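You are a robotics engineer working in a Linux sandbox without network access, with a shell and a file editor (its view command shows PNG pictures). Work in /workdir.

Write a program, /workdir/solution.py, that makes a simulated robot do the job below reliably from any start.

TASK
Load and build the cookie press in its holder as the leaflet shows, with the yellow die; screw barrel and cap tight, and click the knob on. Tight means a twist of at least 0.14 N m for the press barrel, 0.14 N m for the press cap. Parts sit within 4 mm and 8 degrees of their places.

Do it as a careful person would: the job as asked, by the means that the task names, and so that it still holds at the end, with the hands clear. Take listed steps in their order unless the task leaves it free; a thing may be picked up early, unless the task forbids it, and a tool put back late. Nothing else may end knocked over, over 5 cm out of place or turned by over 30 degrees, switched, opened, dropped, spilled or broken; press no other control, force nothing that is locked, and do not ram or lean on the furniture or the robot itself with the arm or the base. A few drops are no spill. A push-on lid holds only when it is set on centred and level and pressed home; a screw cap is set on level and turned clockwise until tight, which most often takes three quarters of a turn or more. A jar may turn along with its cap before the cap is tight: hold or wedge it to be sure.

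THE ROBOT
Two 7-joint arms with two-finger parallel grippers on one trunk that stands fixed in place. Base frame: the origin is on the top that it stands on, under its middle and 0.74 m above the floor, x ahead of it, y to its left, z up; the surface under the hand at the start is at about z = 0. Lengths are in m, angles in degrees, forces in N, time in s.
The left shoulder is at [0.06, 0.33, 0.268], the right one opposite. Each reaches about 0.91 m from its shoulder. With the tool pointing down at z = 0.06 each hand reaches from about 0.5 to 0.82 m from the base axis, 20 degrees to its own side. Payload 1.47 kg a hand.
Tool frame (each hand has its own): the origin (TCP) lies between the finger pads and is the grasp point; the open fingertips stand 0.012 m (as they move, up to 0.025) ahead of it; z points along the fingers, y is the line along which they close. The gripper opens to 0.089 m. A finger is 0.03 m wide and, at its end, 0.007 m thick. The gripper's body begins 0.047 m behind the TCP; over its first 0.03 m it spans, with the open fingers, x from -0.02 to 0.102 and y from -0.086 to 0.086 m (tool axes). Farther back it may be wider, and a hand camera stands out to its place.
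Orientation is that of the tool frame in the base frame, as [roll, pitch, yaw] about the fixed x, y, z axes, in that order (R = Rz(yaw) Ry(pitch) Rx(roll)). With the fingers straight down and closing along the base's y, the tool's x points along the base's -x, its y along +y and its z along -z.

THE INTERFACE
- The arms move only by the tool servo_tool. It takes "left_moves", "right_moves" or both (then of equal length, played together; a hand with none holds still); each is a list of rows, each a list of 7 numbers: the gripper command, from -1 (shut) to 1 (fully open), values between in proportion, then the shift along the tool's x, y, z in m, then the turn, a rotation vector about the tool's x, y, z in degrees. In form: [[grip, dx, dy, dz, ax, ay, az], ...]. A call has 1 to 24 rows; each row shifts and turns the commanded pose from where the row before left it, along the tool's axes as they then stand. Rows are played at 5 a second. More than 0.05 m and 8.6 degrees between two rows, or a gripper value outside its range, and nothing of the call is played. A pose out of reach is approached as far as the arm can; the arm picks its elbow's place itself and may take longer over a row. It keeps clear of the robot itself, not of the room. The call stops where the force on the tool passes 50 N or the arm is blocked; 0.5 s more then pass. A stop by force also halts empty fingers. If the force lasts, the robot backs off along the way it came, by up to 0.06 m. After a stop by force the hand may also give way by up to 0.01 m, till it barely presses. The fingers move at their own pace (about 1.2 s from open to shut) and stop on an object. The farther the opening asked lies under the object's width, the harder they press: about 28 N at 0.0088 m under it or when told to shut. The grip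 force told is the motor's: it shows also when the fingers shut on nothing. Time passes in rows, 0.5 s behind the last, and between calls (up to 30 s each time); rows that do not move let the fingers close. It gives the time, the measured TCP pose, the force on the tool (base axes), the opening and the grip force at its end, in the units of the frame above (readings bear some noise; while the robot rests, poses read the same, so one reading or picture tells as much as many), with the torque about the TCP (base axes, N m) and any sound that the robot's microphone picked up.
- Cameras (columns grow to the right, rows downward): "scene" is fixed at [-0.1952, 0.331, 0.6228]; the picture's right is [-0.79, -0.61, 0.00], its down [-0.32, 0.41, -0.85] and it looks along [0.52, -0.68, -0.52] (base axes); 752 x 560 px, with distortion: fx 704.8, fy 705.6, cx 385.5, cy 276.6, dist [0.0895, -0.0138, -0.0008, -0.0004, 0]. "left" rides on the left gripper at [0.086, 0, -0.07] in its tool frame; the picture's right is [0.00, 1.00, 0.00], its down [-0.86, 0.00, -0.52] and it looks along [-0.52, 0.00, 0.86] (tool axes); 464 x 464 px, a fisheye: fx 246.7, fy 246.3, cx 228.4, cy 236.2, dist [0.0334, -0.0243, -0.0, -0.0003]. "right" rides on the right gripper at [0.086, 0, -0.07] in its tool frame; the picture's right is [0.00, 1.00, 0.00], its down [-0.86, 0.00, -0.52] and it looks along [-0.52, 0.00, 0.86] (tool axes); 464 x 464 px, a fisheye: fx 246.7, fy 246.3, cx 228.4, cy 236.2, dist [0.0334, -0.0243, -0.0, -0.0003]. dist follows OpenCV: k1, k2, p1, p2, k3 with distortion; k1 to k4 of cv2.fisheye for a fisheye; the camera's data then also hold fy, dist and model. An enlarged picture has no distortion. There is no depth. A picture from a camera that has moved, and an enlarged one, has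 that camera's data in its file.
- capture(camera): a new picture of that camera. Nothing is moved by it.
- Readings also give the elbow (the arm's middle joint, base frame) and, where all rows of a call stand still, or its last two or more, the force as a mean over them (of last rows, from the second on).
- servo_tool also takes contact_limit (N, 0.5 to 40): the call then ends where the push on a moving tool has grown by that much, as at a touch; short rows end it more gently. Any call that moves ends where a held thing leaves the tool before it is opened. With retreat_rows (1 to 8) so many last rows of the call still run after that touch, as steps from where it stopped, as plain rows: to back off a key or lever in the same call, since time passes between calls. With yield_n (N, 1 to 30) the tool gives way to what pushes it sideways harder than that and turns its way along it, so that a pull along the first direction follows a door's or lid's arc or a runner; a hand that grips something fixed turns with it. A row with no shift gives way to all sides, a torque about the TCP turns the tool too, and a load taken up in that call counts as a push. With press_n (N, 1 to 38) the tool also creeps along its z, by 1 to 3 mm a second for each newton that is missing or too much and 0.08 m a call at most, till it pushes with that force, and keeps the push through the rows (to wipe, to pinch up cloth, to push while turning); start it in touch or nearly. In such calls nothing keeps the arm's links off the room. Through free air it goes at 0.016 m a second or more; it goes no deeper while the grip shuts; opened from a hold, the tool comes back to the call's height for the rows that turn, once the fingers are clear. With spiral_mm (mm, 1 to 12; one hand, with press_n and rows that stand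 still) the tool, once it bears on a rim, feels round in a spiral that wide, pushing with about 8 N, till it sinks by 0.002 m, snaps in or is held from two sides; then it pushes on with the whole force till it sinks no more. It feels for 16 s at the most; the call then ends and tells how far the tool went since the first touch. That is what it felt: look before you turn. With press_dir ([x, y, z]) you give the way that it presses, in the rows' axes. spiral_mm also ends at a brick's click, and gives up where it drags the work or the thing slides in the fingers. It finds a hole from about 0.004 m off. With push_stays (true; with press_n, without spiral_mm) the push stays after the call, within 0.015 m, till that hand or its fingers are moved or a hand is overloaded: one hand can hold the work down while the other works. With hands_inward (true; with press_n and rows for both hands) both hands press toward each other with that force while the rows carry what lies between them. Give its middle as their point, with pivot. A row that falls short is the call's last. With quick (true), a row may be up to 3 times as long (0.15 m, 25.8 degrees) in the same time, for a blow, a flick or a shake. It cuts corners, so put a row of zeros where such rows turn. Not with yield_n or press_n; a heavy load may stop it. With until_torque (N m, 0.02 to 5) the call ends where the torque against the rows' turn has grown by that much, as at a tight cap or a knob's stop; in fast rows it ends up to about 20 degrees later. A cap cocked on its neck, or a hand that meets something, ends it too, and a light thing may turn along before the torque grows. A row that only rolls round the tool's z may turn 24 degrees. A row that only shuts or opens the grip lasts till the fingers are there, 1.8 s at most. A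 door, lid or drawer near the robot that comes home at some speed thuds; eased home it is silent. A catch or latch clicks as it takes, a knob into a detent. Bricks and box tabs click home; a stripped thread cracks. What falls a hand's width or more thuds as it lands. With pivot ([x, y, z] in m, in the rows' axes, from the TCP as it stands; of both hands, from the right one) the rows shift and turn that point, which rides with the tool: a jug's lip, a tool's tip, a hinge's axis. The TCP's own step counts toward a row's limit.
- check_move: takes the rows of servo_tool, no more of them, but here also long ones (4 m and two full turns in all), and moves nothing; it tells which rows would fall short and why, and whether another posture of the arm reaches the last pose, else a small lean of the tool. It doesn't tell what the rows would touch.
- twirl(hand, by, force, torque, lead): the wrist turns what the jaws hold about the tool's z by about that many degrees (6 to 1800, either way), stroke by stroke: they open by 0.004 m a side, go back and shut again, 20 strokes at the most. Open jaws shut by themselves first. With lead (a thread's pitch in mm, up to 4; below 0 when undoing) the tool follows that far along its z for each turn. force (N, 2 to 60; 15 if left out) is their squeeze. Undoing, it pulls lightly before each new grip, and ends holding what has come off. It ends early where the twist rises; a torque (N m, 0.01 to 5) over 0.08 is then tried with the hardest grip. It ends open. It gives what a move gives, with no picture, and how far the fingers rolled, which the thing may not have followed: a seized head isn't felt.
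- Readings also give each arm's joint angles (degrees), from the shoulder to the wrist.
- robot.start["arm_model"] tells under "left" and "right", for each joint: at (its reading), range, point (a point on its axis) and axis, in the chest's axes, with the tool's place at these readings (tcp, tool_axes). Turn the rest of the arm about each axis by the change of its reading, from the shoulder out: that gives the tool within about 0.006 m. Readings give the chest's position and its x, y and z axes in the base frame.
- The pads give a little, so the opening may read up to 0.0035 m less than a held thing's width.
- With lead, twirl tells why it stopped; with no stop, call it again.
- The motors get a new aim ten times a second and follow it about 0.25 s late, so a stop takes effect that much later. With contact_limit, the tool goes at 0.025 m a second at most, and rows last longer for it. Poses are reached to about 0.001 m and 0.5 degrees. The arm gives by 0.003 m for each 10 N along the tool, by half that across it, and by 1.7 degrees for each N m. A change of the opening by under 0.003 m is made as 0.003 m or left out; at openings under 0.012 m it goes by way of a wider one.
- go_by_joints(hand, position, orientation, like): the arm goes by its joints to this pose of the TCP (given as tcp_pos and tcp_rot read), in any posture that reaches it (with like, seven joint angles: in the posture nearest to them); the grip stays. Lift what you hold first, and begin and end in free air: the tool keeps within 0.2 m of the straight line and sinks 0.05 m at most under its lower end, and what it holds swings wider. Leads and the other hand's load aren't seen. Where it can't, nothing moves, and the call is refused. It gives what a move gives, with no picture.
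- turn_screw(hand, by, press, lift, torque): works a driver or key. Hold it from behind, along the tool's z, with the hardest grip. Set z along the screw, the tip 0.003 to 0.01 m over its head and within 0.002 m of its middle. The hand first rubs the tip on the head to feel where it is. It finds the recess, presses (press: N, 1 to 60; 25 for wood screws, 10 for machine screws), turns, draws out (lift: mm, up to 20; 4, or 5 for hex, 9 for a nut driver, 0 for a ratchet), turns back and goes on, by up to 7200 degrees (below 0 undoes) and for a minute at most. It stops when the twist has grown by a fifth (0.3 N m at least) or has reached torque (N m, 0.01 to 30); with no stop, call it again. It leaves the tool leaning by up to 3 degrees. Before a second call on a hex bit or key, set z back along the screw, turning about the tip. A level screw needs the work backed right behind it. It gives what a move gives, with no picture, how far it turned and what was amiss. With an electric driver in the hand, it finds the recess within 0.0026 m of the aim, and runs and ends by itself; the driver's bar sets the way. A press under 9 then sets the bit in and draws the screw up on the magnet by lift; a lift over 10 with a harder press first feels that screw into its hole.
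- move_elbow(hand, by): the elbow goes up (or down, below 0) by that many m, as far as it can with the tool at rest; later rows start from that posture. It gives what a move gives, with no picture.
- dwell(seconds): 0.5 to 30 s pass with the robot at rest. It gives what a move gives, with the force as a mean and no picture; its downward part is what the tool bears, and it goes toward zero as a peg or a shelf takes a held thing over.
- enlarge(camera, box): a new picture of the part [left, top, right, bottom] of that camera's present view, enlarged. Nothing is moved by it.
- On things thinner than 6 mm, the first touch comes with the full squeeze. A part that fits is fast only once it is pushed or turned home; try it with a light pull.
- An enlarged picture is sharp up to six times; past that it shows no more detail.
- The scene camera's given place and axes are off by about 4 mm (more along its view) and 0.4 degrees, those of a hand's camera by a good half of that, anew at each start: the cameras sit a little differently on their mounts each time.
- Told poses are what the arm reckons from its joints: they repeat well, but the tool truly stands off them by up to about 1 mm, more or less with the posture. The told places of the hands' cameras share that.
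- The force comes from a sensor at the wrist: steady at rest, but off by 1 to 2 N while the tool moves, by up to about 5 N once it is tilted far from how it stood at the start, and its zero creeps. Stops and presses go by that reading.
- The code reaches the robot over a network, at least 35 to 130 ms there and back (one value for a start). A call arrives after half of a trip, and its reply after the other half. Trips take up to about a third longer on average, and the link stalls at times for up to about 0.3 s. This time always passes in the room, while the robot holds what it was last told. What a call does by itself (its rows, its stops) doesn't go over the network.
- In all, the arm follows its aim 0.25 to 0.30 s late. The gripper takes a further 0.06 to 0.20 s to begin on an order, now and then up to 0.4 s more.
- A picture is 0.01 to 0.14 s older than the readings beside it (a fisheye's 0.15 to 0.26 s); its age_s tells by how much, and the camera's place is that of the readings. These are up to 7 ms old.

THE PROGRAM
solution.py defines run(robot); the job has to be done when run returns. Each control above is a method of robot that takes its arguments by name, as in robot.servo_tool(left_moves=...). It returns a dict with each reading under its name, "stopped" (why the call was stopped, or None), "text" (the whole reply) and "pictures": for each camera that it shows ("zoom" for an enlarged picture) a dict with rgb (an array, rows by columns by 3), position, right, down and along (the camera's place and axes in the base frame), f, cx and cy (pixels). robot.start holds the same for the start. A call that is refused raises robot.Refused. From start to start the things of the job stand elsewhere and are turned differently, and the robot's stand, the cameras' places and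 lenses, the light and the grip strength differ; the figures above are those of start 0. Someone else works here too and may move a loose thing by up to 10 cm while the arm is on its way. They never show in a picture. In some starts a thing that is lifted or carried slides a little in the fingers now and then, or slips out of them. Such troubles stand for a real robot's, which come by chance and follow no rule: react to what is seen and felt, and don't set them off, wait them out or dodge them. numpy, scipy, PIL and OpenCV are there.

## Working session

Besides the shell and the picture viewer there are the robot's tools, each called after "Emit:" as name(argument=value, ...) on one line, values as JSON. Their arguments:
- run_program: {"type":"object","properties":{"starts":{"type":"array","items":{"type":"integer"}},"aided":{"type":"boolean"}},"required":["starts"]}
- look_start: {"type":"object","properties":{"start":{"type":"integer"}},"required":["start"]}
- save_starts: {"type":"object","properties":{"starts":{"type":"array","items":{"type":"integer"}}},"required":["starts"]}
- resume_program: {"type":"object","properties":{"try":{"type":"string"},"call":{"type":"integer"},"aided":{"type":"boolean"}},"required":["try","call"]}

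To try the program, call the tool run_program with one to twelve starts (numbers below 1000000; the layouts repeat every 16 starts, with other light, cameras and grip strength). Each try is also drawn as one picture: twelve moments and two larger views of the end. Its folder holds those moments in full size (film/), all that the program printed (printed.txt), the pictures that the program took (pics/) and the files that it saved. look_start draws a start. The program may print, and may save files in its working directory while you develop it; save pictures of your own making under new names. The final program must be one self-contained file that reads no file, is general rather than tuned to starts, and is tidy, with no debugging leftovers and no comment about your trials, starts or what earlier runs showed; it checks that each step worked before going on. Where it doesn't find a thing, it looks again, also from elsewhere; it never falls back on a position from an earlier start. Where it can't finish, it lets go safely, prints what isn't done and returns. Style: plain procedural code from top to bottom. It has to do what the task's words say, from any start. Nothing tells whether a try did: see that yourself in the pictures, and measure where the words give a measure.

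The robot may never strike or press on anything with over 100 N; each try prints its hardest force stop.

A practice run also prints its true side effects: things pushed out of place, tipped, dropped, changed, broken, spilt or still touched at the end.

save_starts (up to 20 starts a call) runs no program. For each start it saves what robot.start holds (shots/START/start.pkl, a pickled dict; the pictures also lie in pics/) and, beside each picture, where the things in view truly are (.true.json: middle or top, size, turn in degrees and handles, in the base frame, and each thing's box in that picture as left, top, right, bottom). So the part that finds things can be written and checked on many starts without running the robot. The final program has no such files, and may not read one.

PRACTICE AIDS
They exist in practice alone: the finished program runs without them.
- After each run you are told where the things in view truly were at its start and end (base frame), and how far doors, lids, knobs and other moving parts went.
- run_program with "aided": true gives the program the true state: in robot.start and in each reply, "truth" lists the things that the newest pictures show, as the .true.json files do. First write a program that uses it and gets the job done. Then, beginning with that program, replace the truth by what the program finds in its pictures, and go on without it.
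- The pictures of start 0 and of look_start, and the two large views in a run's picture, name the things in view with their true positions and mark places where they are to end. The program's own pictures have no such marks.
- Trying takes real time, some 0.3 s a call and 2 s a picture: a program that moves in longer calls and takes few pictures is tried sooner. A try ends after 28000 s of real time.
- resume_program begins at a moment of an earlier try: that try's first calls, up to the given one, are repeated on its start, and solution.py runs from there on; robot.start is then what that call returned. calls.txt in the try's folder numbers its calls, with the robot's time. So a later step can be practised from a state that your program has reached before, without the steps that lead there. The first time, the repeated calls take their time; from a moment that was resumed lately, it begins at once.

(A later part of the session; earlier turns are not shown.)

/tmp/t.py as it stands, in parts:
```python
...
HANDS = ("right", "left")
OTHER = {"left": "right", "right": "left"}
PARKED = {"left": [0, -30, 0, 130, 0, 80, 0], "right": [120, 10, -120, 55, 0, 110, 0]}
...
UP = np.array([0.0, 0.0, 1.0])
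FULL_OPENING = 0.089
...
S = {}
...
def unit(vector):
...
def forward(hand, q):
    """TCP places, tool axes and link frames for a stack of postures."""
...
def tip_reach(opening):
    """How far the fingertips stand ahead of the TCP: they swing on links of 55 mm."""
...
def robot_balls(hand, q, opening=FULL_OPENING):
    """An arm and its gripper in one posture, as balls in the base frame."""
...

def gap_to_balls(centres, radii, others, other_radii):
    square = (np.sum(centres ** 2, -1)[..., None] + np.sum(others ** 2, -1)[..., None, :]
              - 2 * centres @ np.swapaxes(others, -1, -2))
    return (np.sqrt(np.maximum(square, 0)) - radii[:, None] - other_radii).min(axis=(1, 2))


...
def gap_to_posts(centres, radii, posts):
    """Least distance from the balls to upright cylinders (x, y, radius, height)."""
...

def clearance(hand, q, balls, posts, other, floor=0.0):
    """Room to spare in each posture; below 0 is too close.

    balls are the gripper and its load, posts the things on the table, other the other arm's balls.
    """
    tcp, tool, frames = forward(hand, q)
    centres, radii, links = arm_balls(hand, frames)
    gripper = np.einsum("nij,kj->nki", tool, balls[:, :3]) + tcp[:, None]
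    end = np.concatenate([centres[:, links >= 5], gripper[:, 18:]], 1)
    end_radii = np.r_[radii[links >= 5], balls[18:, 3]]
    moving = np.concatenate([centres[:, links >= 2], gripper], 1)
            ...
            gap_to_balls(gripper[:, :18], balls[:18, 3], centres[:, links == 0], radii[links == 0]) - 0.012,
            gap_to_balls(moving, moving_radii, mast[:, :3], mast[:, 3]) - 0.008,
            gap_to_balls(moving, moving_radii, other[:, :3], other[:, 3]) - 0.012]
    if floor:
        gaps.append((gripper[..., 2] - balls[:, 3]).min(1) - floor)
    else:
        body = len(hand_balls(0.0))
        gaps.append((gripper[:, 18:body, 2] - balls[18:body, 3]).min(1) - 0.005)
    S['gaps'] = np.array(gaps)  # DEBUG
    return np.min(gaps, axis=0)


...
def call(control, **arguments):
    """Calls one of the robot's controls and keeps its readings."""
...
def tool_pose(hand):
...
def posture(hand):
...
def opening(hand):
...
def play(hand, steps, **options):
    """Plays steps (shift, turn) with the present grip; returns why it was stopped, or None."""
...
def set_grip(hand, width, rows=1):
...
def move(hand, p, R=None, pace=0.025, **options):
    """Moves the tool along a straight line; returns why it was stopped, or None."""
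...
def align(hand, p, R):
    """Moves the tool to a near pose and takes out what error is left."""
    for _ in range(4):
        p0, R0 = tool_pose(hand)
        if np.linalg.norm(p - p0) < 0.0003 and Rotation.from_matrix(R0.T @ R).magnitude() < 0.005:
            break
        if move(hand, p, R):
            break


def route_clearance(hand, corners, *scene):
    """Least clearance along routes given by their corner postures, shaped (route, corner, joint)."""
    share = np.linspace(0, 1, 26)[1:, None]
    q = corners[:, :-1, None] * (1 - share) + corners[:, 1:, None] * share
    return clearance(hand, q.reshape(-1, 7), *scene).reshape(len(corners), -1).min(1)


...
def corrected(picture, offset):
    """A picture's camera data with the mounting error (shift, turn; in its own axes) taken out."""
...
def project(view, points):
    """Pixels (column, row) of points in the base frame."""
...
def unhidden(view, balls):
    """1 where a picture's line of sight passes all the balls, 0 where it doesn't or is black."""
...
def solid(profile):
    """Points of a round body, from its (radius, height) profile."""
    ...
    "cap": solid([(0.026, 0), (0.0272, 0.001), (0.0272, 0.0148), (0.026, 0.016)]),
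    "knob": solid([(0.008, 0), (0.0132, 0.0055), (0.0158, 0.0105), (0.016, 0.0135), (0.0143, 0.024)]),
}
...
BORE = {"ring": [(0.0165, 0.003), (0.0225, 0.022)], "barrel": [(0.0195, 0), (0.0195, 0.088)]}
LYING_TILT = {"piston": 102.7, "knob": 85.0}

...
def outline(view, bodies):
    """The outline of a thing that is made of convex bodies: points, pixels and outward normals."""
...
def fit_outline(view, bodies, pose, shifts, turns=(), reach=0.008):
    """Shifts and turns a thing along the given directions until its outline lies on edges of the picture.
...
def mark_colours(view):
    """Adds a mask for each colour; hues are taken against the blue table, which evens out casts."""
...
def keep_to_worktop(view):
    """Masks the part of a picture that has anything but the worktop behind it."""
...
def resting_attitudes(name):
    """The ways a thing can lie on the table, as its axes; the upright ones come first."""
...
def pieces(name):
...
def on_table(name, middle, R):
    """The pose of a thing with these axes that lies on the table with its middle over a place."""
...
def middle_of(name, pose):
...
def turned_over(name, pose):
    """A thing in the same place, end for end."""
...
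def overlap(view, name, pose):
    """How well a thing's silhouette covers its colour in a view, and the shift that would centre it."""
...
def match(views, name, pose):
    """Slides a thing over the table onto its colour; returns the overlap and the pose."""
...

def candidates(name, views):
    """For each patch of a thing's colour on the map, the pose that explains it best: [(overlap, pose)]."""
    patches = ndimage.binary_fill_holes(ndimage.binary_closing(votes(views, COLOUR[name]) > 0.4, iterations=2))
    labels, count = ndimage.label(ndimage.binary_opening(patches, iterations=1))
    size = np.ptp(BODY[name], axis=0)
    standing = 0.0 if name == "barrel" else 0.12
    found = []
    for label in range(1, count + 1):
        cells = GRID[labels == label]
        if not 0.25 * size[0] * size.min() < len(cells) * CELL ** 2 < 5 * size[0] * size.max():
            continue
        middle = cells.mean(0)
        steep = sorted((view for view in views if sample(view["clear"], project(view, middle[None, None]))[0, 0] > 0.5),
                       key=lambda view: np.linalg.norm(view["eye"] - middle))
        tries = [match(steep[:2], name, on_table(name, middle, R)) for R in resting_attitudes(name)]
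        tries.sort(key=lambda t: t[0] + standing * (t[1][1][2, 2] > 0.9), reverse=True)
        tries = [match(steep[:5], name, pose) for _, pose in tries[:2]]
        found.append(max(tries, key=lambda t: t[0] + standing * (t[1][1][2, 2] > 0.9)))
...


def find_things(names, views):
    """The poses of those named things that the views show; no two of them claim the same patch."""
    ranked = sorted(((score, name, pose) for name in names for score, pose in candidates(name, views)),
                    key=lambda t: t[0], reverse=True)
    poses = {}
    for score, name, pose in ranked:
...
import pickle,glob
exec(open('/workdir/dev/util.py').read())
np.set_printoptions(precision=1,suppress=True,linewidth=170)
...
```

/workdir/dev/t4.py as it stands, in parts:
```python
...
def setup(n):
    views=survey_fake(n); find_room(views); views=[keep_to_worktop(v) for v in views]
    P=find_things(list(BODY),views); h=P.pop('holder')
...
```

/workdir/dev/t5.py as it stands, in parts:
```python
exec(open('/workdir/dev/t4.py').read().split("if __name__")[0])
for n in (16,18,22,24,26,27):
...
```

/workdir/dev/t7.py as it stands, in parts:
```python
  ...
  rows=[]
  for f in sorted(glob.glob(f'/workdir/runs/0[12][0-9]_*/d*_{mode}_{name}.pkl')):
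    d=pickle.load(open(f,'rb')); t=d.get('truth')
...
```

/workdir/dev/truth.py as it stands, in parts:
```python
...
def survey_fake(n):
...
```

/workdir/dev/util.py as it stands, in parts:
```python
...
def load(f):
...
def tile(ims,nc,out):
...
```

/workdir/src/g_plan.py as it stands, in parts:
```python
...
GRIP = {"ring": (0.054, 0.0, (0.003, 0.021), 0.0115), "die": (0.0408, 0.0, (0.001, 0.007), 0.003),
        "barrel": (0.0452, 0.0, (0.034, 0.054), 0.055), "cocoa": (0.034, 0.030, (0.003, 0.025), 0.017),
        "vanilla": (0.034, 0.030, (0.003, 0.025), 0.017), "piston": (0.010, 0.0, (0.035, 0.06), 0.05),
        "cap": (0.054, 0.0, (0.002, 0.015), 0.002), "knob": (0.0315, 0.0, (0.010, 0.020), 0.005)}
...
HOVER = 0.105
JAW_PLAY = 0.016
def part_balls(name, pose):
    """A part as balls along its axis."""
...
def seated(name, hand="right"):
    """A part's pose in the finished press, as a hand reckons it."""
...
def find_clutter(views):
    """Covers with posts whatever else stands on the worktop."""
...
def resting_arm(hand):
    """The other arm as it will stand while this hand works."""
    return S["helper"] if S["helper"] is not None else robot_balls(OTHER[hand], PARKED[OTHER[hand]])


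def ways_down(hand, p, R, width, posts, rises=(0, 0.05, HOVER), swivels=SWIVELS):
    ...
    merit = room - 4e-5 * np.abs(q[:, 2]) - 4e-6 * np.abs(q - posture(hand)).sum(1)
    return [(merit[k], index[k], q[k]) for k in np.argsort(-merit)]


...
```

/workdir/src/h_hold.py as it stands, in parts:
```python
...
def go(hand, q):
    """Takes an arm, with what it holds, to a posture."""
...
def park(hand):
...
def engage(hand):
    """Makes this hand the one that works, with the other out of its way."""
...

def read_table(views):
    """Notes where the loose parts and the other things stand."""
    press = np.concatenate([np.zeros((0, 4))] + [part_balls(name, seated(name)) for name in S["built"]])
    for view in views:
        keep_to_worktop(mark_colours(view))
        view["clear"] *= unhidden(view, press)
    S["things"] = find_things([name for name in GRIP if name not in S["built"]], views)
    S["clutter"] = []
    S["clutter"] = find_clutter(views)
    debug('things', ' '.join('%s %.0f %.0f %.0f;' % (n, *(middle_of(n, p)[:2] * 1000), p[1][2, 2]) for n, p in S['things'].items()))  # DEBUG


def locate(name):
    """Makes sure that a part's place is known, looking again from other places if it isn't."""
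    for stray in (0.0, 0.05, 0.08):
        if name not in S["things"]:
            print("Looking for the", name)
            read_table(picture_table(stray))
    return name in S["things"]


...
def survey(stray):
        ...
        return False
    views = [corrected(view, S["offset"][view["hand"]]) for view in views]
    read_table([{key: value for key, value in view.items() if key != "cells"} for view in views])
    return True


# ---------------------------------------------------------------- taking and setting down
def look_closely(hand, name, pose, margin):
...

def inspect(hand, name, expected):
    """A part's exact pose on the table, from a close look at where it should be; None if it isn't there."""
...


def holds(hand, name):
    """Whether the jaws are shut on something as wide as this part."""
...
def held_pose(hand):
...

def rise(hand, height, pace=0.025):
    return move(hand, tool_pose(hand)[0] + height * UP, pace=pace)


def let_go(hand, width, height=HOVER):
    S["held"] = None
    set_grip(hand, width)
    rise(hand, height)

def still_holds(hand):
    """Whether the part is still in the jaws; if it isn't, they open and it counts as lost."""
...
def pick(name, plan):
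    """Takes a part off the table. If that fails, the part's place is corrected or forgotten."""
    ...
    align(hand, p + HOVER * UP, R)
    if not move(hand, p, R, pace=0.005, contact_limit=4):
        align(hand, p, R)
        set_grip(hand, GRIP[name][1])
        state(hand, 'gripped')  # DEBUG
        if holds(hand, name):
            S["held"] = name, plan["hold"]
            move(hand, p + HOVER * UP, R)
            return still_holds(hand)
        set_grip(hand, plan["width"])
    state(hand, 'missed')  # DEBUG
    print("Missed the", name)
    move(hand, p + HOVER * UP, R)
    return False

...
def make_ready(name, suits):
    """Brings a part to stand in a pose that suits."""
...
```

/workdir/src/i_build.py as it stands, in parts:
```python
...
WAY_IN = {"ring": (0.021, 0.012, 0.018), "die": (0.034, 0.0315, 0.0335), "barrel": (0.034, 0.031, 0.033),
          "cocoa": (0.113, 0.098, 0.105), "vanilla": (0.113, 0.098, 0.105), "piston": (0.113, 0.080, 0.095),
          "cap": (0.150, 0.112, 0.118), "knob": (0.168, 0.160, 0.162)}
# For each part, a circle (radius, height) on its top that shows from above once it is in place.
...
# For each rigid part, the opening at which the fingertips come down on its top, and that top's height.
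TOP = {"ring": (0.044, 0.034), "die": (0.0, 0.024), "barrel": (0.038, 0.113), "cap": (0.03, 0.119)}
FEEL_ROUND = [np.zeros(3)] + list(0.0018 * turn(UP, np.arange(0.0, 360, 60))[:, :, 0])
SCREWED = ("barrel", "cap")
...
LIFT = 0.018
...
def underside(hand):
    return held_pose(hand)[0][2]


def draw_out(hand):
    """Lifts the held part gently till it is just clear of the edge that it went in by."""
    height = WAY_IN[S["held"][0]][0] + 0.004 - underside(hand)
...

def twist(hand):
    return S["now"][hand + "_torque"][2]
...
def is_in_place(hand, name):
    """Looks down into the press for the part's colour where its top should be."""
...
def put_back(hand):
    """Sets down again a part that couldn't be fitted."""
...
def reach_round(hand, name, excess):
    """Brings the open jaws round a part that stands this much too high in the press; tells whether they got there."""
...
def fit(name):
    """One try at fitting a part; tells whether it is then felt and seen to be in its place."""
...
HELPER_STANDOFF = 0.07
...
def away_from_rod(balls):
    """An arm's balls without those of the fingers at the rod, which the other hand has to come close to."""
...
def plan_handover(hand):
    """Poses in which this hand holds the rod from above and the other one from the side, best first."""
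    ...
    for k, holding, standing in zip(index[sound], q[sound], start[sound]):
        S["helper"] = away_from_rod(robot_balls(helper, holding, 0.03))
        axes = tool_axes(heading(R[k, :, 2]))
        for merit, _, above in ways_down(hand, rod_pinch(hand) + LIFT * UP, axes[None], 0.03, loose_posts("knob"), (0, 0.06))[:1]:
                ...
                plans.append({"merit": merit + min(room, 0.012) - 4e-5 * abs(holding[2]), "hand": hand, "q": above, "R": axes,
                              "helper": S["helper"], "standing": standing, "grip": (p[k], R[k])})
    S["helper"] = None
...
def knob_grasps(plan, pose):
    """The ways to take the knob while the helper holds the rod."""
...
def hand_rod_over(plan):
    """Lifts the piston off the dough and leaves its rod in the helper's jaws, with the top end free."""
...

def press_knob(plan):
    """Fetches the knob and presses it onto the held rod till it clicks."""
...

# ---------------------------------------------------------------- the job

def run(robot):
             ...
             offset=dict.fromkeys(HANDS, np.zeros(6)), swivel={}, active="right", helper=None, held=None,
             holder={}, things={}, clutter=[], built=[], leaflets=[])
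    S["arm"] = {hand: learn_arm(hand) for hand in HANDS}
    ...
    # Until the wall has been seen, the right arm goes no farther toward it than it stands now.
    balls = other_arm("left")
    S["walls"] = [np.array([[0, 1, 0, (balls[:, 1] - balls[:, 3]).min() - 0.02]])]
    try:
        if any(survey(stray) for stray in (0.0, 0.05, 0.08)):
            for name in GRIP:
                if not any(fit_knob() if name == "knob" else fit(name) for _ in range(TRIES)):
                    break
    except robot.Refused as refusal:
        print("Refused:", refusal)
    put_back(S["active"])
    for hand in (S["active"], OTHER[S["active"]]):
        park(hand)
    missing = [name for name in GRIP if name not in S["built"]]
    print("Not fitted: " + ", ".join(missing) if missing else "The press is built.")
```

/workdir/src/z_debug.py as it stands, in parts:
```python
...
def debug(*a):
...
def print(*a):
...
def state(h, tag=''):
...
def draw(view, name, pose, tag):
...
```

View /workdir/v/a.png

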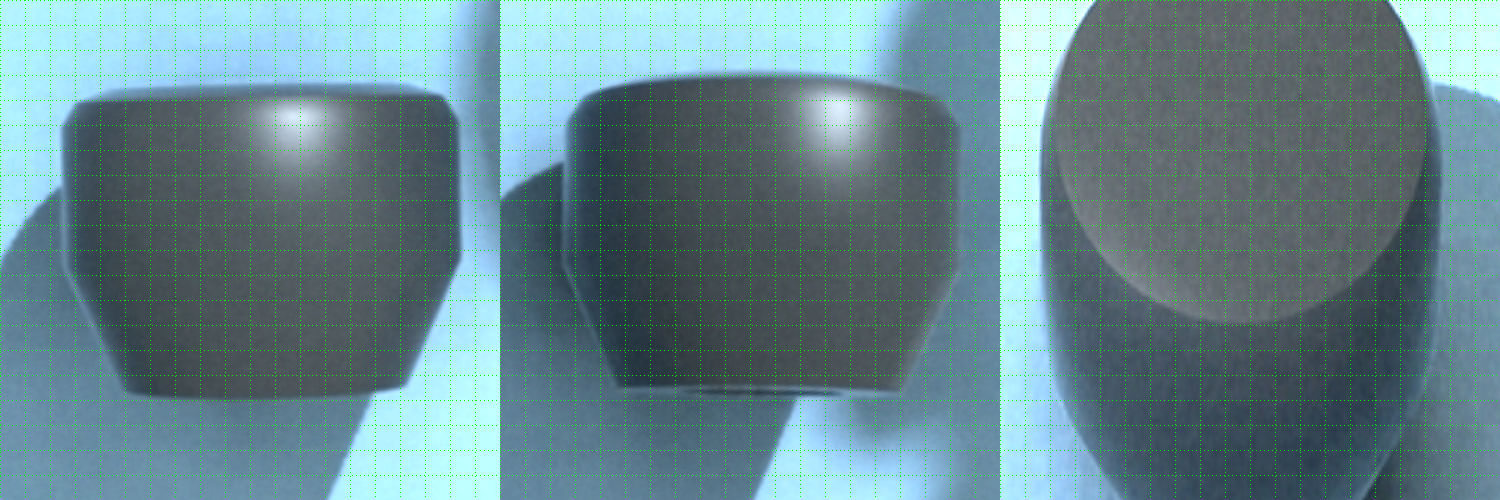

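```bash
cd /workdir; cat > dev/ed.py <<'EOF'
def sub(path, old, new, count=1):
    path='/workdir/'+path; s=open(path).read()
    assert old in s, (path, old)
    open(path,'w').write(s.replace(old,new,count))
def between(path, a, b, new):
    path='/workdir/'+path; s=open(path).read()
    i=s.index(a); j=s.index(b,i) if b else len(s)
    open(path,'w').write(s[:i]+new+s[j:])
EOF
python3 - <<'EOF'
exec(open('/workdir/dev/ed.py').read())
# --- clearances by kind
sub('src/b_arm.py','''def clearance(hand, q, balls, posts, other, floor=0.0):
    """Room to spare in each posture; below 0 is too close.
''','''def clearances(hand, q, balls, posts, other, floor=0.0):
    """Room to spare, a row for each kind of obstacle and a column for each posture; below 0 is too close.
''')
sub('src/b_arm.py','''    S['gaps'] = np.array(gaps)  # DEBUG
    return np.min(gaps, axis=0)
''','''    return np.array(gaps)


def clearance(hand, q, *scene):
    return clearances(hand, q, *scene).min(0)
''')
sub('src/b_arm.py','''def gap_to_balls(''','''def berth(hand, q, opening=FULL_OPENING):
    """The room round an arm that the other arm has to keep out of."""
    return robot_balls(hand, q, opening) + [0, 0, 0, 0.023]


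def gap_to_balls(''')
between('src/c_move.py','def route_clearance',None,'''def is_clear(hand, corners, scene, need):
    """Which of some routes, given by their corner postures (route, corner, joint), keep the room needed."""
    share = np.linspace(0, 1, 26)[1:, None]
    q = corners[:, :-1, None] * (1 - share) + corners[:, 1:, None] * share
    return np.all(clearances(hand, q.reshape(-1, 7), *scene) >= need, axis=0).reshape(len(corners), -1).all(1)


def find_route(hand, goal, balls, posts, direct):
    """Corner postures of a clear way through joint space that keeps the hand up, or None."""
    start = posture(hand)
    tcp, tool, _ = forward(hand, [start, goal])
    lowest = (np.einsum("nj,kj->nk", tool[:, 2], balls[:, :3]) + tcp[:, 2:] - balls[:, 3]).min()
    scene = balls, posts, other_arm(hand), max(min(S["headroom"], lowest - 0.006), 0.001)
    need = np.minimum(0.003, clearances(hand, [start, goal], *scene).min(1, keepdims=True) - 0.001)
    if direct and is_clear(hand, np.array([[start, goal]]), scene, need)[0]:
        return [goal]
    for shares, spread in (([0.5], 8), ([0.5], 18), ([0.1, 0.9], 12), ([0.5], 30), ([0.1, 0.9], 22), ([0.2, 0.8], 35)):
        vias = start + np.array(shares)[:, None] * (goal - start)
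        vias = vias + S["random"].normal(size=(400, len(shares), 7)) * spread * [1, 1, 1, 1, 1, 1, 2.5]
        vias = np.clip(vias, S["arm"][hand]["low"], S["arm"][hand]["high"])
        vias = vias[clearance(hand, vias.reshape(-1, 7), *scene).reshape(400, -1).min(1) > 0.01][:60]
        if len(vias):
            routes = np.concatenate([np.tile(start, (len(vias), 1, 1)), vias, np.tile(goal, (len(vias), 1, 1))], 1)
            length = np.linalg.norm(np.diff(routes, axis=1) * [1, 1, 1, 1, 1, 1, 0.4], axis=2).sum(1)
            length[~is_clear(hand, routes, scene, need)] = np.inf
            if np.isfinite(length.min()):
                return list(routes[np.argmin(length), 1:])
    return None


def other_arm(hand):
    """The other arm as it stands now."""
    return berth(OTHER[hand], posture(OTHER[hand]), opening(OTHER[hand]))


def follow(hand, route):
    """Takes the arm along a route in short legs; returns why it was stopped, or None."""
    for corner in route:
        start = posture(hand)
        count = int(np.max(np.abs(corner - start) / [35, 35, 35, 35, 45, 45, 170])) + 1
        for q in np.linspace(start, corner, count + 1)[1:]:
            tcp, tool, _ = forward(hand, q)
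            angles = Rotation.from_matrix(tool[0]).as_euler("xyz", degrees=True)
            reply = call("go_by_joints", hand=hand, position=tcp[0].tolist(), orientation=angles.tolist(), like=q.tolist())
            if reply["stopped"]:
                return reply["stopped"]
    return None


def travel(hand, goal, balls, posts):
    """Takes the arm to a posture through free air; tells whether it got there. If there is no way, plans shun that posture."""
    for direct in (True, False, False):
        route = find_route(hand, np.asarray(goal, float), balls, posts, direct)
        try:
            if route:
                return not follow(hand, route)
        except S["robot"].Refused:
            debug('REFUSED', hand, np.round(posture(hand)), np.round(goal))  # DEBUG
            continue
    debug('NO WAY', hand, np.round(posture(hand)), np.round(goal))  # DEBUG
    S["shunned"][hand].append(goal)
    return False
''')
sub('src/g_plan.py','else robot_balls(OTHER[hand], PARKED[OTHER[hand]])','else berth(OTHER[hand], PARKED[OTHER[hand]])')
sub('src/g_plan.py','''    return [(merit[k], index[k], q[k]) for k in np.argsort(-merit)]''','''    shunned = np.reshape(S["shunned"][hand], (-1, 7))
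    return [(merit[k], index[k], q[k]) for k in np.argsort(-merit) if np.all(np.abs(shunned - q[k]).max(1) > 12)]''')

# --- part models
sub('src/e_fit.py','solid([(0.008, 0), (0.0132, 0.0055), (0.0158, 0.0105), (0.016, 0.0135), (0.0143, 0.024)])','solid([(0.0113, 0), (0.016, 0.01), (0.016, 0.0218), (0.0148, 0.024)])')
sub('src/e_fit.py','LYING_TILT = {"piston": 102.7, "knob": 85.0}','''# The circles (radius, height) on the end faces that tell a part's top from its bottom.
FACES = {"ring": [(0.0165, 0), (0.0228, 0.022)], "cap": [(0.0228, 0), (0.0055, 0.016)], "knob": [(0.006, 0), (0.0148, 0.024)]}
LYING_TILT = {"piston": 102.7}''')
between('src/h_hold.py','def inspect','def holds','''def features(view, name, pose):
    """A part's convex pieces, and the circle on the end face that is turned toward the camera."""
    facing = unit(view["eye"] - middle_of(name, pose)) @ pose[1][:, 2]
    face = [solid([FACES[name][int(facing > 0)]])] if name in FACES and abs(facing) > 0.35 else []
    return pieces(name) + face


def exact_pose(view, name, score, pose):
    """Fits a part's outline from a rough pose with this overlap; returns the support and the pose."""
    if score < 0.25:
        return 0.0, pose
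    turns = [UP] if name == "ring" or abs(pose[1][2, 2]) < 0.9 else []
    pose, support = fit_outline(view, features(view, name, pose), pose, np.eye(3)[:2], turns)
    debug('inspect', name, 'score %.2f support %.2f' % (score, support), np.round(middle_of(name, pose) * 1000, 1), 'up %.1f' % pose[1][2, 2])  # DEBUG
    return support, pose


def recognise(view, name, expected):
    """The pose that explains a close picture of a part best, with its support; the expected attitude is favoured."""
    support, pose = exact_pose(view, name, *match([view], name, expected))
    fits = [(support + 0.05, pose)]
    if support < 0.8:
        tries = [match([view], name, on_table(name, middle_of(name, expected), R)) for R in resting_attitudes(name)]
        tries.sort(key=lambda t: -t[0])
        for up, count in ((1, 2), (-1, 2), (0, 4)):
            fits += [exact_pose(view, name, *t) for t in [t for t in tries if round(t[1][1][2, 2]) == up][:count]]
    return max(fits, key=lambda fit: fit[0])


def inspect(hand, name, expected):
    """A part's exact pose on the table, from a close look at where it should be; None if it isn't there."""
    view = look_closely(hand, name, expected, 0.04 if name == "piston" else 0.02)
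    if view is None:
        return None
    support, pose = recognise(keep_to_worktop(mark_colours(view)), name, expected)
    draw(view, name, pose, 'inspect')  # DEBUG
    if name == "barrel" and pose[1][:, 2] @ expected[1][:, 2] < 0:
        pose = turned_over(name, pose)
    return pose if support > 0.45 else None


''')
sub('src/h_hold.py','''    if not move(hand, p, R, pace=0.005, contact_limit=4):
        align(hand, p, R)
        set_grip(hand, GRIP[name][1])
        state(hand, 'gripped')  # DEBUG
        if holds(hand, name):
            S["held"] = name, plan["hold"]
            move(hand, p + HOVER * UP, R)
            return still_holds(hand)
        set_grip(hand, plan["width"])
''','''    if not move(hand, p, R, pace=0.005, contact_limit=4) and align(hand, p, R):
        set_grip(hand, GRIP[name][1])
        state(hand, 'gripped')  # DEBUG
        if holds(hand, name):
            S["held"] = name, plan["hold"]
            rise(hand, HOVER)
            return still_holds(hand)
        set_grip(hand, plan["width"])
    else:
        S["shunned"][hand].append(plan["q"])
''')
sub('src/h_hold.py','''    print("Missed the", name)
    move(hand, p + HOVER * UP, R)
''','''    print("Missed the", name)
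    rise(hand, p[2] + HOVER - tool_pose(hand)[0][2])
''')
sub('src/c_move.py','''    """Moves the tool to a near pose and takes out what error is left."""''','''    """Moves the tool to a near pose and takes out what error is left; tells whether it is there."""''')
sub('src/c_move.py','''        if move(hand, p, R):
            break
''','''        if move(hand, p, R):
            break
    return np.linalg.norm(p - tool_pose(hand)[0]) < 0.002
''')
between('src/h_hold.py','def rise','def let_go','''def rise(hand, height, pace=0.025):
    """Lifts the tool; it goes on where it was stopped only because something slipped."""
    p, R = tool_pose(hand)
    if move(hand, p + height * UP, R, pace=pace):
        move(hand, p + height * UP, R, pace=pace, contact_limit=10)


''')

# --- looking again keeps what is still there
between('src/h_hold.py','def read_table','def locate','''def read_table(views):
    """Notes where the loose parts and the other things stand. Parts that are still in their places are left out of the search."""
    press = np.concatenate([np.zeros((0, 4))] + [part_balls(name, seated(name)) for name in S["built"]])
    for view in views:
        keep_to_worktop(mark_colours(view))
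        view["clear"] *= unhidden(view, press)
    S["things"] = {name: pose for name, pose in S["things"].items() if is_there(views, name, pose)}
    for view in views:
        for name, (p, R) in S["things"].items():
            for body in pieces(name):
                cv2.fillConvexPoly(view["clear"], cv2.convexHull(project(view, body @ R.T + p).round().astype(np.int32)), 0)
    S["things"].update(find_things([name for name in GRIP if name not in S["built"] + list(S["things"])], views))
    S["clutter"] = []
    S["clutter"] = find_clutter(views)
    debug('things', ' '.join('%s %.0f %.0f %.0f;' % (n, *(middle_of(n, p)[:2] * 1000), p[1][2, 2]) for n, p in S['things'].items()))  # DEBUG


''')
sub('src/h_hold.py','''    views = [corrected(view, S["offset"][view["hand"]]) for view in views]
    read_table(''','''    views = [corrected(view, S["offset"][view["hand"]]) for view in views]
    S["things"] = {}
    read_table(''')
sub('src/f_find.py','''def candidates(name, views):''','''def is_there(views, name, pose):
    """Whether a thing is still in this pose, or at least not seen to be gone."""
    found = [result for result in (overlap(view, name, pose) for view in views) if result]
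    good = [shift for score, shift in found if score > 0.4]
    return not found or (len(good) >= len(found) / 2 and np.linalg.norm(np.median(good, axis=0)) < 0.006)


def candidates(name, views):''')
sub('src/f_find.py','''    ranked = sorted(((score, name, pose) for name in names for score, pose in candidates(name, views)),
                    key=lambda t: t[0], reverse=True)
''','''    ranked = []
    for name in names:
        for score, pose in candidates(name, views):
            foreign = gap_to_posts(middle_of(name, pose)[None, None], np.zeros(1), S["foreign"])[0] < 0
            ranked.append((score - 0.2 * foreign, name, pose))
    ranked.sort(key=lambda t: -t[0])
''')
sub('src/h_hold.py','''if key != "cells"} for view in views])
    return True''','''if key != "cells"} for view in views])
    if len(S["things"]) == len(GRIP):
        S["foreign"] = S["clutter"]
    return True''')

# --- building
sub('src/i_build.py','''"piston": (0.113, 0.080, 0.095),
          "cap": (0.150, 0.112, 0.118)''','''"piston": (0.113, 0.080, 0.102),
          "cap": (0.150, 0.112, 0.128)''')
sub('src/i_build.py','''    return held_pose(hand)[0][2]
''','''    pose = held_pose(hand)
    return min(pose[0][2], turned_over(S["held"][0], pose)[0][2])
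''')
between('src/i_build.py','def draw_out','def twist','''def draw_out(hand, margin):
    """Lifts the held part gently till it is this far above the edge that it went in by."""
    height = WAY_IN[S["held"][0]][0] + margin - underside(hand)
    if height > 0.001:
        rise(hand, height, pace=0.0015)


def lower_at(hand, aside, R, height):
    """Lowers the held part, this far aside of the press's axis, till it touches or its underside is at a height."""
    p = np.r_[S["holder"][hand][:2], 0] + aside - R @ S["held"][1][0]
    align(hand, p + underside(hand) * UP, R)
    move(hand, p + height * UP, R, pace=0.002, contact_limit=3)
    state(hand, 'lowered %s to %.1f' % (S["held"][0], underside(hand) * 1000))  # DEBUG
    return still_holds(hand)


def measure_slide(hand, R):
    """Sets the held part on the edge of its opening, to feel how far it has slid down in the jaws."""
    name, (origin, axes) = S["held"]
    draw_out(hand, 0.02)
    if lower_at(hand, 0.007 * R[:, 1], R, WAY_IN[name][0] - 0.002):
        slide = underside(hand) - WAY_IN[name][0]
        if slide > 0.002:
            S["held"] = name, (origin - slide * R[2], axes)


def lower_in(hand, R):
    """Lowers the held part into the press; where it catches on an edge, it is tried a little aside."""
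    name, hold = S["held"]
    edge, low, past = WAY_IN[name]
    lowest = low - {"cocoa": 0.0, "vanilla": 0.0, "barrel": 0.004}.get(name, 0.005)
    move(hand, np.r_[S["holder"][hand][:2], edge + 0.025] - R @ hold[0], R)
    for k, aside in enumerate(FEEL_ROUND):
        if k == 1 and name in ("ring", "barrel", "knob"):
            measure_slide(hand, R)
        if not still_holds(hand):
            return False
        draw_out(hand, 0.004)
        if lower_at(hand, aside, R, lowest) and underside(hand) < past:
            return True
    return False


''')
sub('src/i_build.py','FEEL_ROUND = [np.zeros(3)] + list(','FEEL_ROUND = [np.zeros(3)] * 2 + list(')
sub('src/i_build.py','''        draw_out(hand)
        rise(hand, max(''','''        draw_out(hand, 0.015)
        rise(hand, max(''')
sub('src/i_build.py','''        S["helper"] = away_from_rod(robot_balls(helper, holding, 0.03))
''','''        S["helper"] = away_from_rod(robot_balls(helper, holding, 0.03))
''')
sub('src/i_build.py','"helper": S["helper"], "standing"','"helper": berth(helper, holding, 0.03), "standing"')
sub('src/i_build.py','"cap": (0.03, 0.119)}','"cap": (0.03, 0.119),\n       "knob": (0.0, 0.165)}')
between('src/i_build.py','def press_knob','# ---------------------------------------------------------------- the job','''def set_knob_on(plan):
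    """Fetches the knob and sets it loosely on the held rod."""
    hand = plan["hand"]
    for _ in range(3):
        grasps = knob_grasps(plan, S["things"]["knob"]) if "knob" in S["things"] else []
        if not grasps:
            break
        if pick("knob", grasps[0]) and go(hand, plan["q"]) and still_holds(hand) and lower_in(hand, plan["R"]):
            let_go(hand, GRIP["knob"][0] + JAW_PLAY, 0.04)
            return True
        put_back(hand)
    return False


def click_knob(hand):
    """Presses on the knob's top with the shut fingers till it clicks."""
    top = np.r_[S["holder"][hand][:2], TOP["knob"][1] + LIFT + tip_reach(0.0)]
    set_grip(hand, 0.0)
    move(hand, top + 0.012 * UP)
    if not move(hand, top - 0.008 * UP, pace=0.0015, contact_limit=3):
        return False
    state(hand, 'knob top %.1f' % ((tool_pose(hand)[0] - top)[2] * 1000))  # DEBUG
    for force in (14, 18, 22, 26, 30):
        play(hand, np.zeros((8, 6)), press_n=force)
        state(hand, 'press %.1f' % ((tool_pose(hand)[0] - top)[2] * 1000))  # DEBUG
        state(OTHER[hand], '   helper')  # DEBUG
        if "snap" in str(S["now"].get("heard")):
            return True
    return False


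def withdraw_helper(plan):
    """Opens the helper's jaws and draws them back from the rod; tells whether they are clear of it."""
    helper = OTHER[plan["hand"]]
    p, R = plan["grip"]
    set_grip(helper, 0.03)
    for _ in range(4):
        if np.linalg.norm(tool_pose(helper)[0] - p) > HELPER_STANDOFF - 0.01:
            return True
        move(helper, p - HELPER_STANDOFF * R[:, 2], R, pace=0.005, contact_limit=8)
    return False


def fit_knob():
    """One try at clicking the knob on; tells whether it is then felt and seen to be in its place."""
    plans = sorted(plan_handover("right")[:6] + plan_handover("left")[:6], key=lambda plan: -plan["merit"])
    if not (plans and make_ready("knob", lambda pose: any(knob_grasps(plan, pose) for plan in plans))):
        return False
    plan = next(plan for plan in plans if knob_grasps(plan, S["things"]["knob"]))
    hand = plan["hand"]
    debug('handover', hand, np.round(plan["q"]), np.round(plan["standing"]), plan["merit"])  # DEBUG
    clicked = hand_rod_over(plan) and set_knob_on(plan) and click_knob(hand)
    if clicked:
        rise(hand, 0.015, pace=0.003)
        if reach_round(hand, "knob", LIFT + 0.002):
            set_grip(hand, 0.0)
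    if not withdraw_helper(plan):
        raise Stuck("the helping hand can't get clear of the rod")
    if clicked and still_holds(hand):
        move(hand, tool_pose(hand)[0] - (LIFT + 0.008) * UP, pace=0.0015, contact_limit=2)
        state(hand, 'knob down %.1f' % (underside(hand) * 1000))  # DEBUG
    if clicked or not S["held"]:
        let_go(hand, GRIP["knob"][0] + JAW_PLAY, 0.06)
    S["helper"] = None
    engage(hand)
    put_back(hand)
    S["built"].append("knob")
    if not (clicked and is_in_place(hand, "knob")):
        S["built"].pop()
    return "knob" in S["built"]


''')
sub('src/i_build.py','holder={}, things={}, clutter=[], built=[], leaflets=[])','holder={}, things={}, clutter=[], foreign=[], built=[], leaflets=[], shunned={hand: [] for hand in HANDS})')
sub('src/i_build.py','''            for name in GRIP:
                if not any(''','''            for name in GRIP:
                S["shunned"] = {hand: [] for hand in HANDS}
                if not any(''')
sub('src/i_build.py','''    balls = other_arm("left")
''','''    balls = robot_balls("right", posture("right"))
''')
sub('dev/t4.py',"views=survey_fake(n);","S.update(foreign=[],shunned={h:[] for h in HANDS}); views=survey_fake(n);")
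EOF
cat src/[a-i]_*.py dev/t4.py > /tmp/t.py; time python3 /tmp/t.py
```

```text
Traceback (most recent call last):
  File "/tmp/t.py", line 1795, in <module>
    views=setup(n); s='%d clutter %d: '%(n,len(S['clutter']))
  File "/tmp/t.py", line 1788, in setup
    P=find_things(list(BODY),views); h=P.pop('holder')
  File "/tmp/t.py", line 835, in find_things
    foreign = gap_to_posts(middle_of(name, pose)[None, None], np.zeros(1), S["foreign"])[0] < 0
                                                                           ~^^^^^^^^^^^
KeyError: 'foreign'

real	0m1.705s
user	0m1.897s
sys	0m0.123s
```

```bash
cd /workdir; python3 - <<'EOF'
exec(open('/workdir/dev/ed.py').read())
sub('dev/t4.py',"S.update(foreign=[],shunned={h:[] for h in HANDS}); views=survey_fake(n);","views=survey_fake(n); S.update(foreign=[],shunned={h:[] for h in HANDS});")
sub('src/i_build.py','''    if not withdraw_helper(plan):
        raise Stuck("the helping hand can't get clear of the rod")
    if clicked and still_holds(hand):
''','''    free = withdraw_helper(plan)
    if free and clicked and still_holds(hand):
''')
sub('src/i_build.py','''    S["helper"] = None
    engage(hand)
''','''    if not free:
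        raise RuntimeError("the helping hand can't get clear of the rod")
    S["helper"] = None
    engage(hand)
''')
between('src/i_build.py','    except robot.Refused as refusal:','    missing = ','''        put_back(S["active"])
        for hand in (S["active"], OTHER[S["active"]]):
            park(hand)
    except (robot.Refused, RuntimeError) as trouble:
        print("Had to stop:", trouble)
    if S["held"]:
        rise(S["active"], 0.0)
        move(S["active"], tool_pose(S["active"])[0] - underside(S["active"]) * UP, pace=0.005, contact_limit=2)
        let_go(S["active"], GRIP[S["held"][0]][0] + JAW_PLAY)
''')
sub('src/i_build.py','        rise(S["active"], 0.0)\n','')
EOF
cat src/[a-i]_*.py dev/t4.py > /tmp/t.py; time python3 /tmp/t.py
```

```text
16 clutter 23:  RING[r14 l30>30 w70] die r13 BARREL[r12 l38>-52 w61] cocoa l10 vanilla r13 piston r13 cap r13 KNOB[r17 l30>30 w48] 1.5s
17 clutter 19:  ring r12 die r13 BARREL[r23 l-0>0 w61] COCOA[r15 l30>30 w50] vanilla l10 PISTON[r16 l30>30 w26] cap r13 knob r14 1.8s
18 clutter 22:  RING[r16 l15>15 w70] die r13 BARREL[r14 l-45>45 w61] cocoa r13 vanilla r13 PISTON[r17 l30>30 w26] cap r9 knob r13 1.5s
19 clutter 20:  ring r13 die r13 BARREL[r23 l-0>0 w61] COCOA[r15 l30>30 w50] vanilla r13 piston r13 cap r13 KNOB[r17 l30>30 w48] 2.2s
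20 clutter 18:  ring l12 die r13 BARREL[r18 l-0>0 w61] cocoa r13 vanilla r13 piston r13 CAP[r12 l30>30 w70] knob r14 1.5s
21 clutter 19:  ring r12 DIE[r9 l30>30 w57] BARREL[r13 l-45>45 w61] cocoa r13 vanilla r13 piston r13 cap r13 knob r14 1.1s
22 clutter 21:  ring r14 die r14 BARREL[r22 l-0>0 w61] cocoa l7 VANILLA[r14 l30>30 w50] piston r12 cap r13 knob r14 2.2s
23 clutter 24:  RING[r14 l30>30 w70] die l-1 BARREL[r11 l-0>0 w52] cocoa r14 vanilla r13 piston r13 cap r12 KNOB[r19 l15>15 w48] 1.6s
24 clutter 20:  ring r11 die r13 BARREL[r14 l-45>45 w61] cocoa r13 vanilla r13 piston l9 cap r3 KNOB[r18 l15>15 w48] 1.4s
25 clutter 18:  ring r14 die r13 barrel r14 cocoa r13 vanilla r12 piston r13 cap r13 knob r13 0.7s
26 clutter 21:  ring r10 die l4 BARREL[r2 l-38>52 w61] cocoa l5 vanilla r12 piston r12 cap r7 knob l10 1.5s
27 clutter 18:  ring l10 die r13 BARREL[r23 l-0>0 w61] cocoa r13 VANILLA[r15 l30>30 w50] piston r13 cap r13 KNOB[r17 l30>30 w48] 2.5s
30 clutter 21:  ring l10 die r12 BARREL[r13 l-0>0 w52] cocoa r12 VANILLA[r14 l30>30 w50] piston r14 cap r12 knob l7 1.4s
31 clutter 19:  RING[r13 l30>30 w70] die r14 BARREL[r0 l30>-60 w61] cocoa r13 VANILLA[r15 l30>30 w50] piston r13 cap r13 KNOB[r11 l30>30 w48] 1.8s
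real	1m5.355s
user	1m7.432s
sys	0m1.587s
```

```bash
cd /workdir; cat > dev/t8.py <<'EOF'
import pickle,sys,glob,time
exec(open('/workdir/dev/util.py').read())
np.set_printoptions(precision=1,suppress=True,linewidth=170)
def debug(*a): pass
rng=np.random.default_rng(0)
names=sys.argv[1].split(','); pat=sys.argv[2] if len(sys.argv)>2 else '0[12][0-9]_*'
ims=[]
for name in names:
  rows={}
  for f in sorted(glob.glob(f'/workdir/runs/{pat}/d*_inspect_{name}.pkl')):
    d=pickle.load(open(f,'rb')); t=d.get('truth')
    if not t: continue
    S['table']=d['table']; c=np.array(t['centre'])
    if np.linalg.norm(middle_of(name,d['pose'])-c)>0.015: continue
    v=mark_colours(dict(d['view'],rgb=d['rgb'],clear=d['clear'].astype(np.float32)))
    up=round(np.cos(np.radians(t['tilt'])))
    if name in ('barrel','cocoa','vanilla','die'): up=abs(up)
    att=resting_attitudes(name); bad=False
    for cls in {round(R[2,2]) for R in att}:
        R=att[rng.choice([k for k,R in enumerate(att) if round(R[2,2])==cls])]
        sup,pose=recognise(v,name,on_table(name,c+rng.uniform(-0.005,0.005,3),R))
        err=np.linalg.norm((middle_of(name,pose)-c)[:2])*1000
        rows.setdefault(up,[]).append((sup*100,err))
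        if (round(pose[1][2,2])!=up or err>2.2 or sup<0.55) and not bad:
            bad=True; print('  ',f[14:],'true',t['tilt'],'expected',cls,'got',round(pose[1][2,2]),'sup %.2f err %.1f'%(sup,err))
            im=v['rgb'][:,:,::-1].copy(); im[v['clear']==0]=im[v['clear']==0]*0.8+np.array([0,40,0])
            for u in outline(v,[b@pose[1].T+pose[0] for b in features(v,name,pose)])[1]: cv2.circle(im,tuple(np.round(u*8).astype(int)),8,(0,255,0),-1,cv2.LINE_AA,3)
            im=cv2.resize(im,(390,390)); cv2.putText(im,f[14:30],(3,14),0,0.5,(255,0,255),1); ims.append(im)
  for up,r in rows.items(): r=np.array(r); print(name,up,len(r),'support mean/min',r[:,0].mean().round(),r[:,0].min().round(),'err mean/max',r[:,1].mean().round(1),r[:,1].max().round(1))
if ims: tile(ims[:12],4,'/workdir/v/a.png')
EOF
cat src/[a-h]_*.py dev/t8.py > /tmp/t.py; time python3 /tmp/t.py ring,cap,knob
```

```text
   019_start2/d054_inspect_ring.pkl true 0 expected 0 got -1 sup 0.62 err 1.6
   023_start2/d054_inspect_ring.pkl true 0 expected 0 got -1 sup 0.62 err 1.7
   023_start7/d055_inspect_ring.pkl true 0 expected 0 got 1 sup 0.52 err 1.4
   023_start8/d193_inspect_ring.pkl true 0 expected -1 got -1 sup 0.71 err 0.4
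ring 1 75 support mean/min 63.0 52.0 err mean/max 1.1 1.9
ring -1 3 support mean/min 63.0 61.0 err mean/max 0.4 0.4
cap 1 21 support mean/min 89.0 80.0 err mean/max 1.2 2.2
   021_start0/d421_inspect_knob.pkl true 0 expected 0 got -1 sup 0.50 err 2.6
knob 1 39 support mean/min 75.0 50.0 err mean/max 1.2 2.6
knob 0 6 support mean/min 67.0 62.0 err mean/max 1.2 1.4
real	1m47.407s
user	2m48.462s
sys	0m6.923s
```

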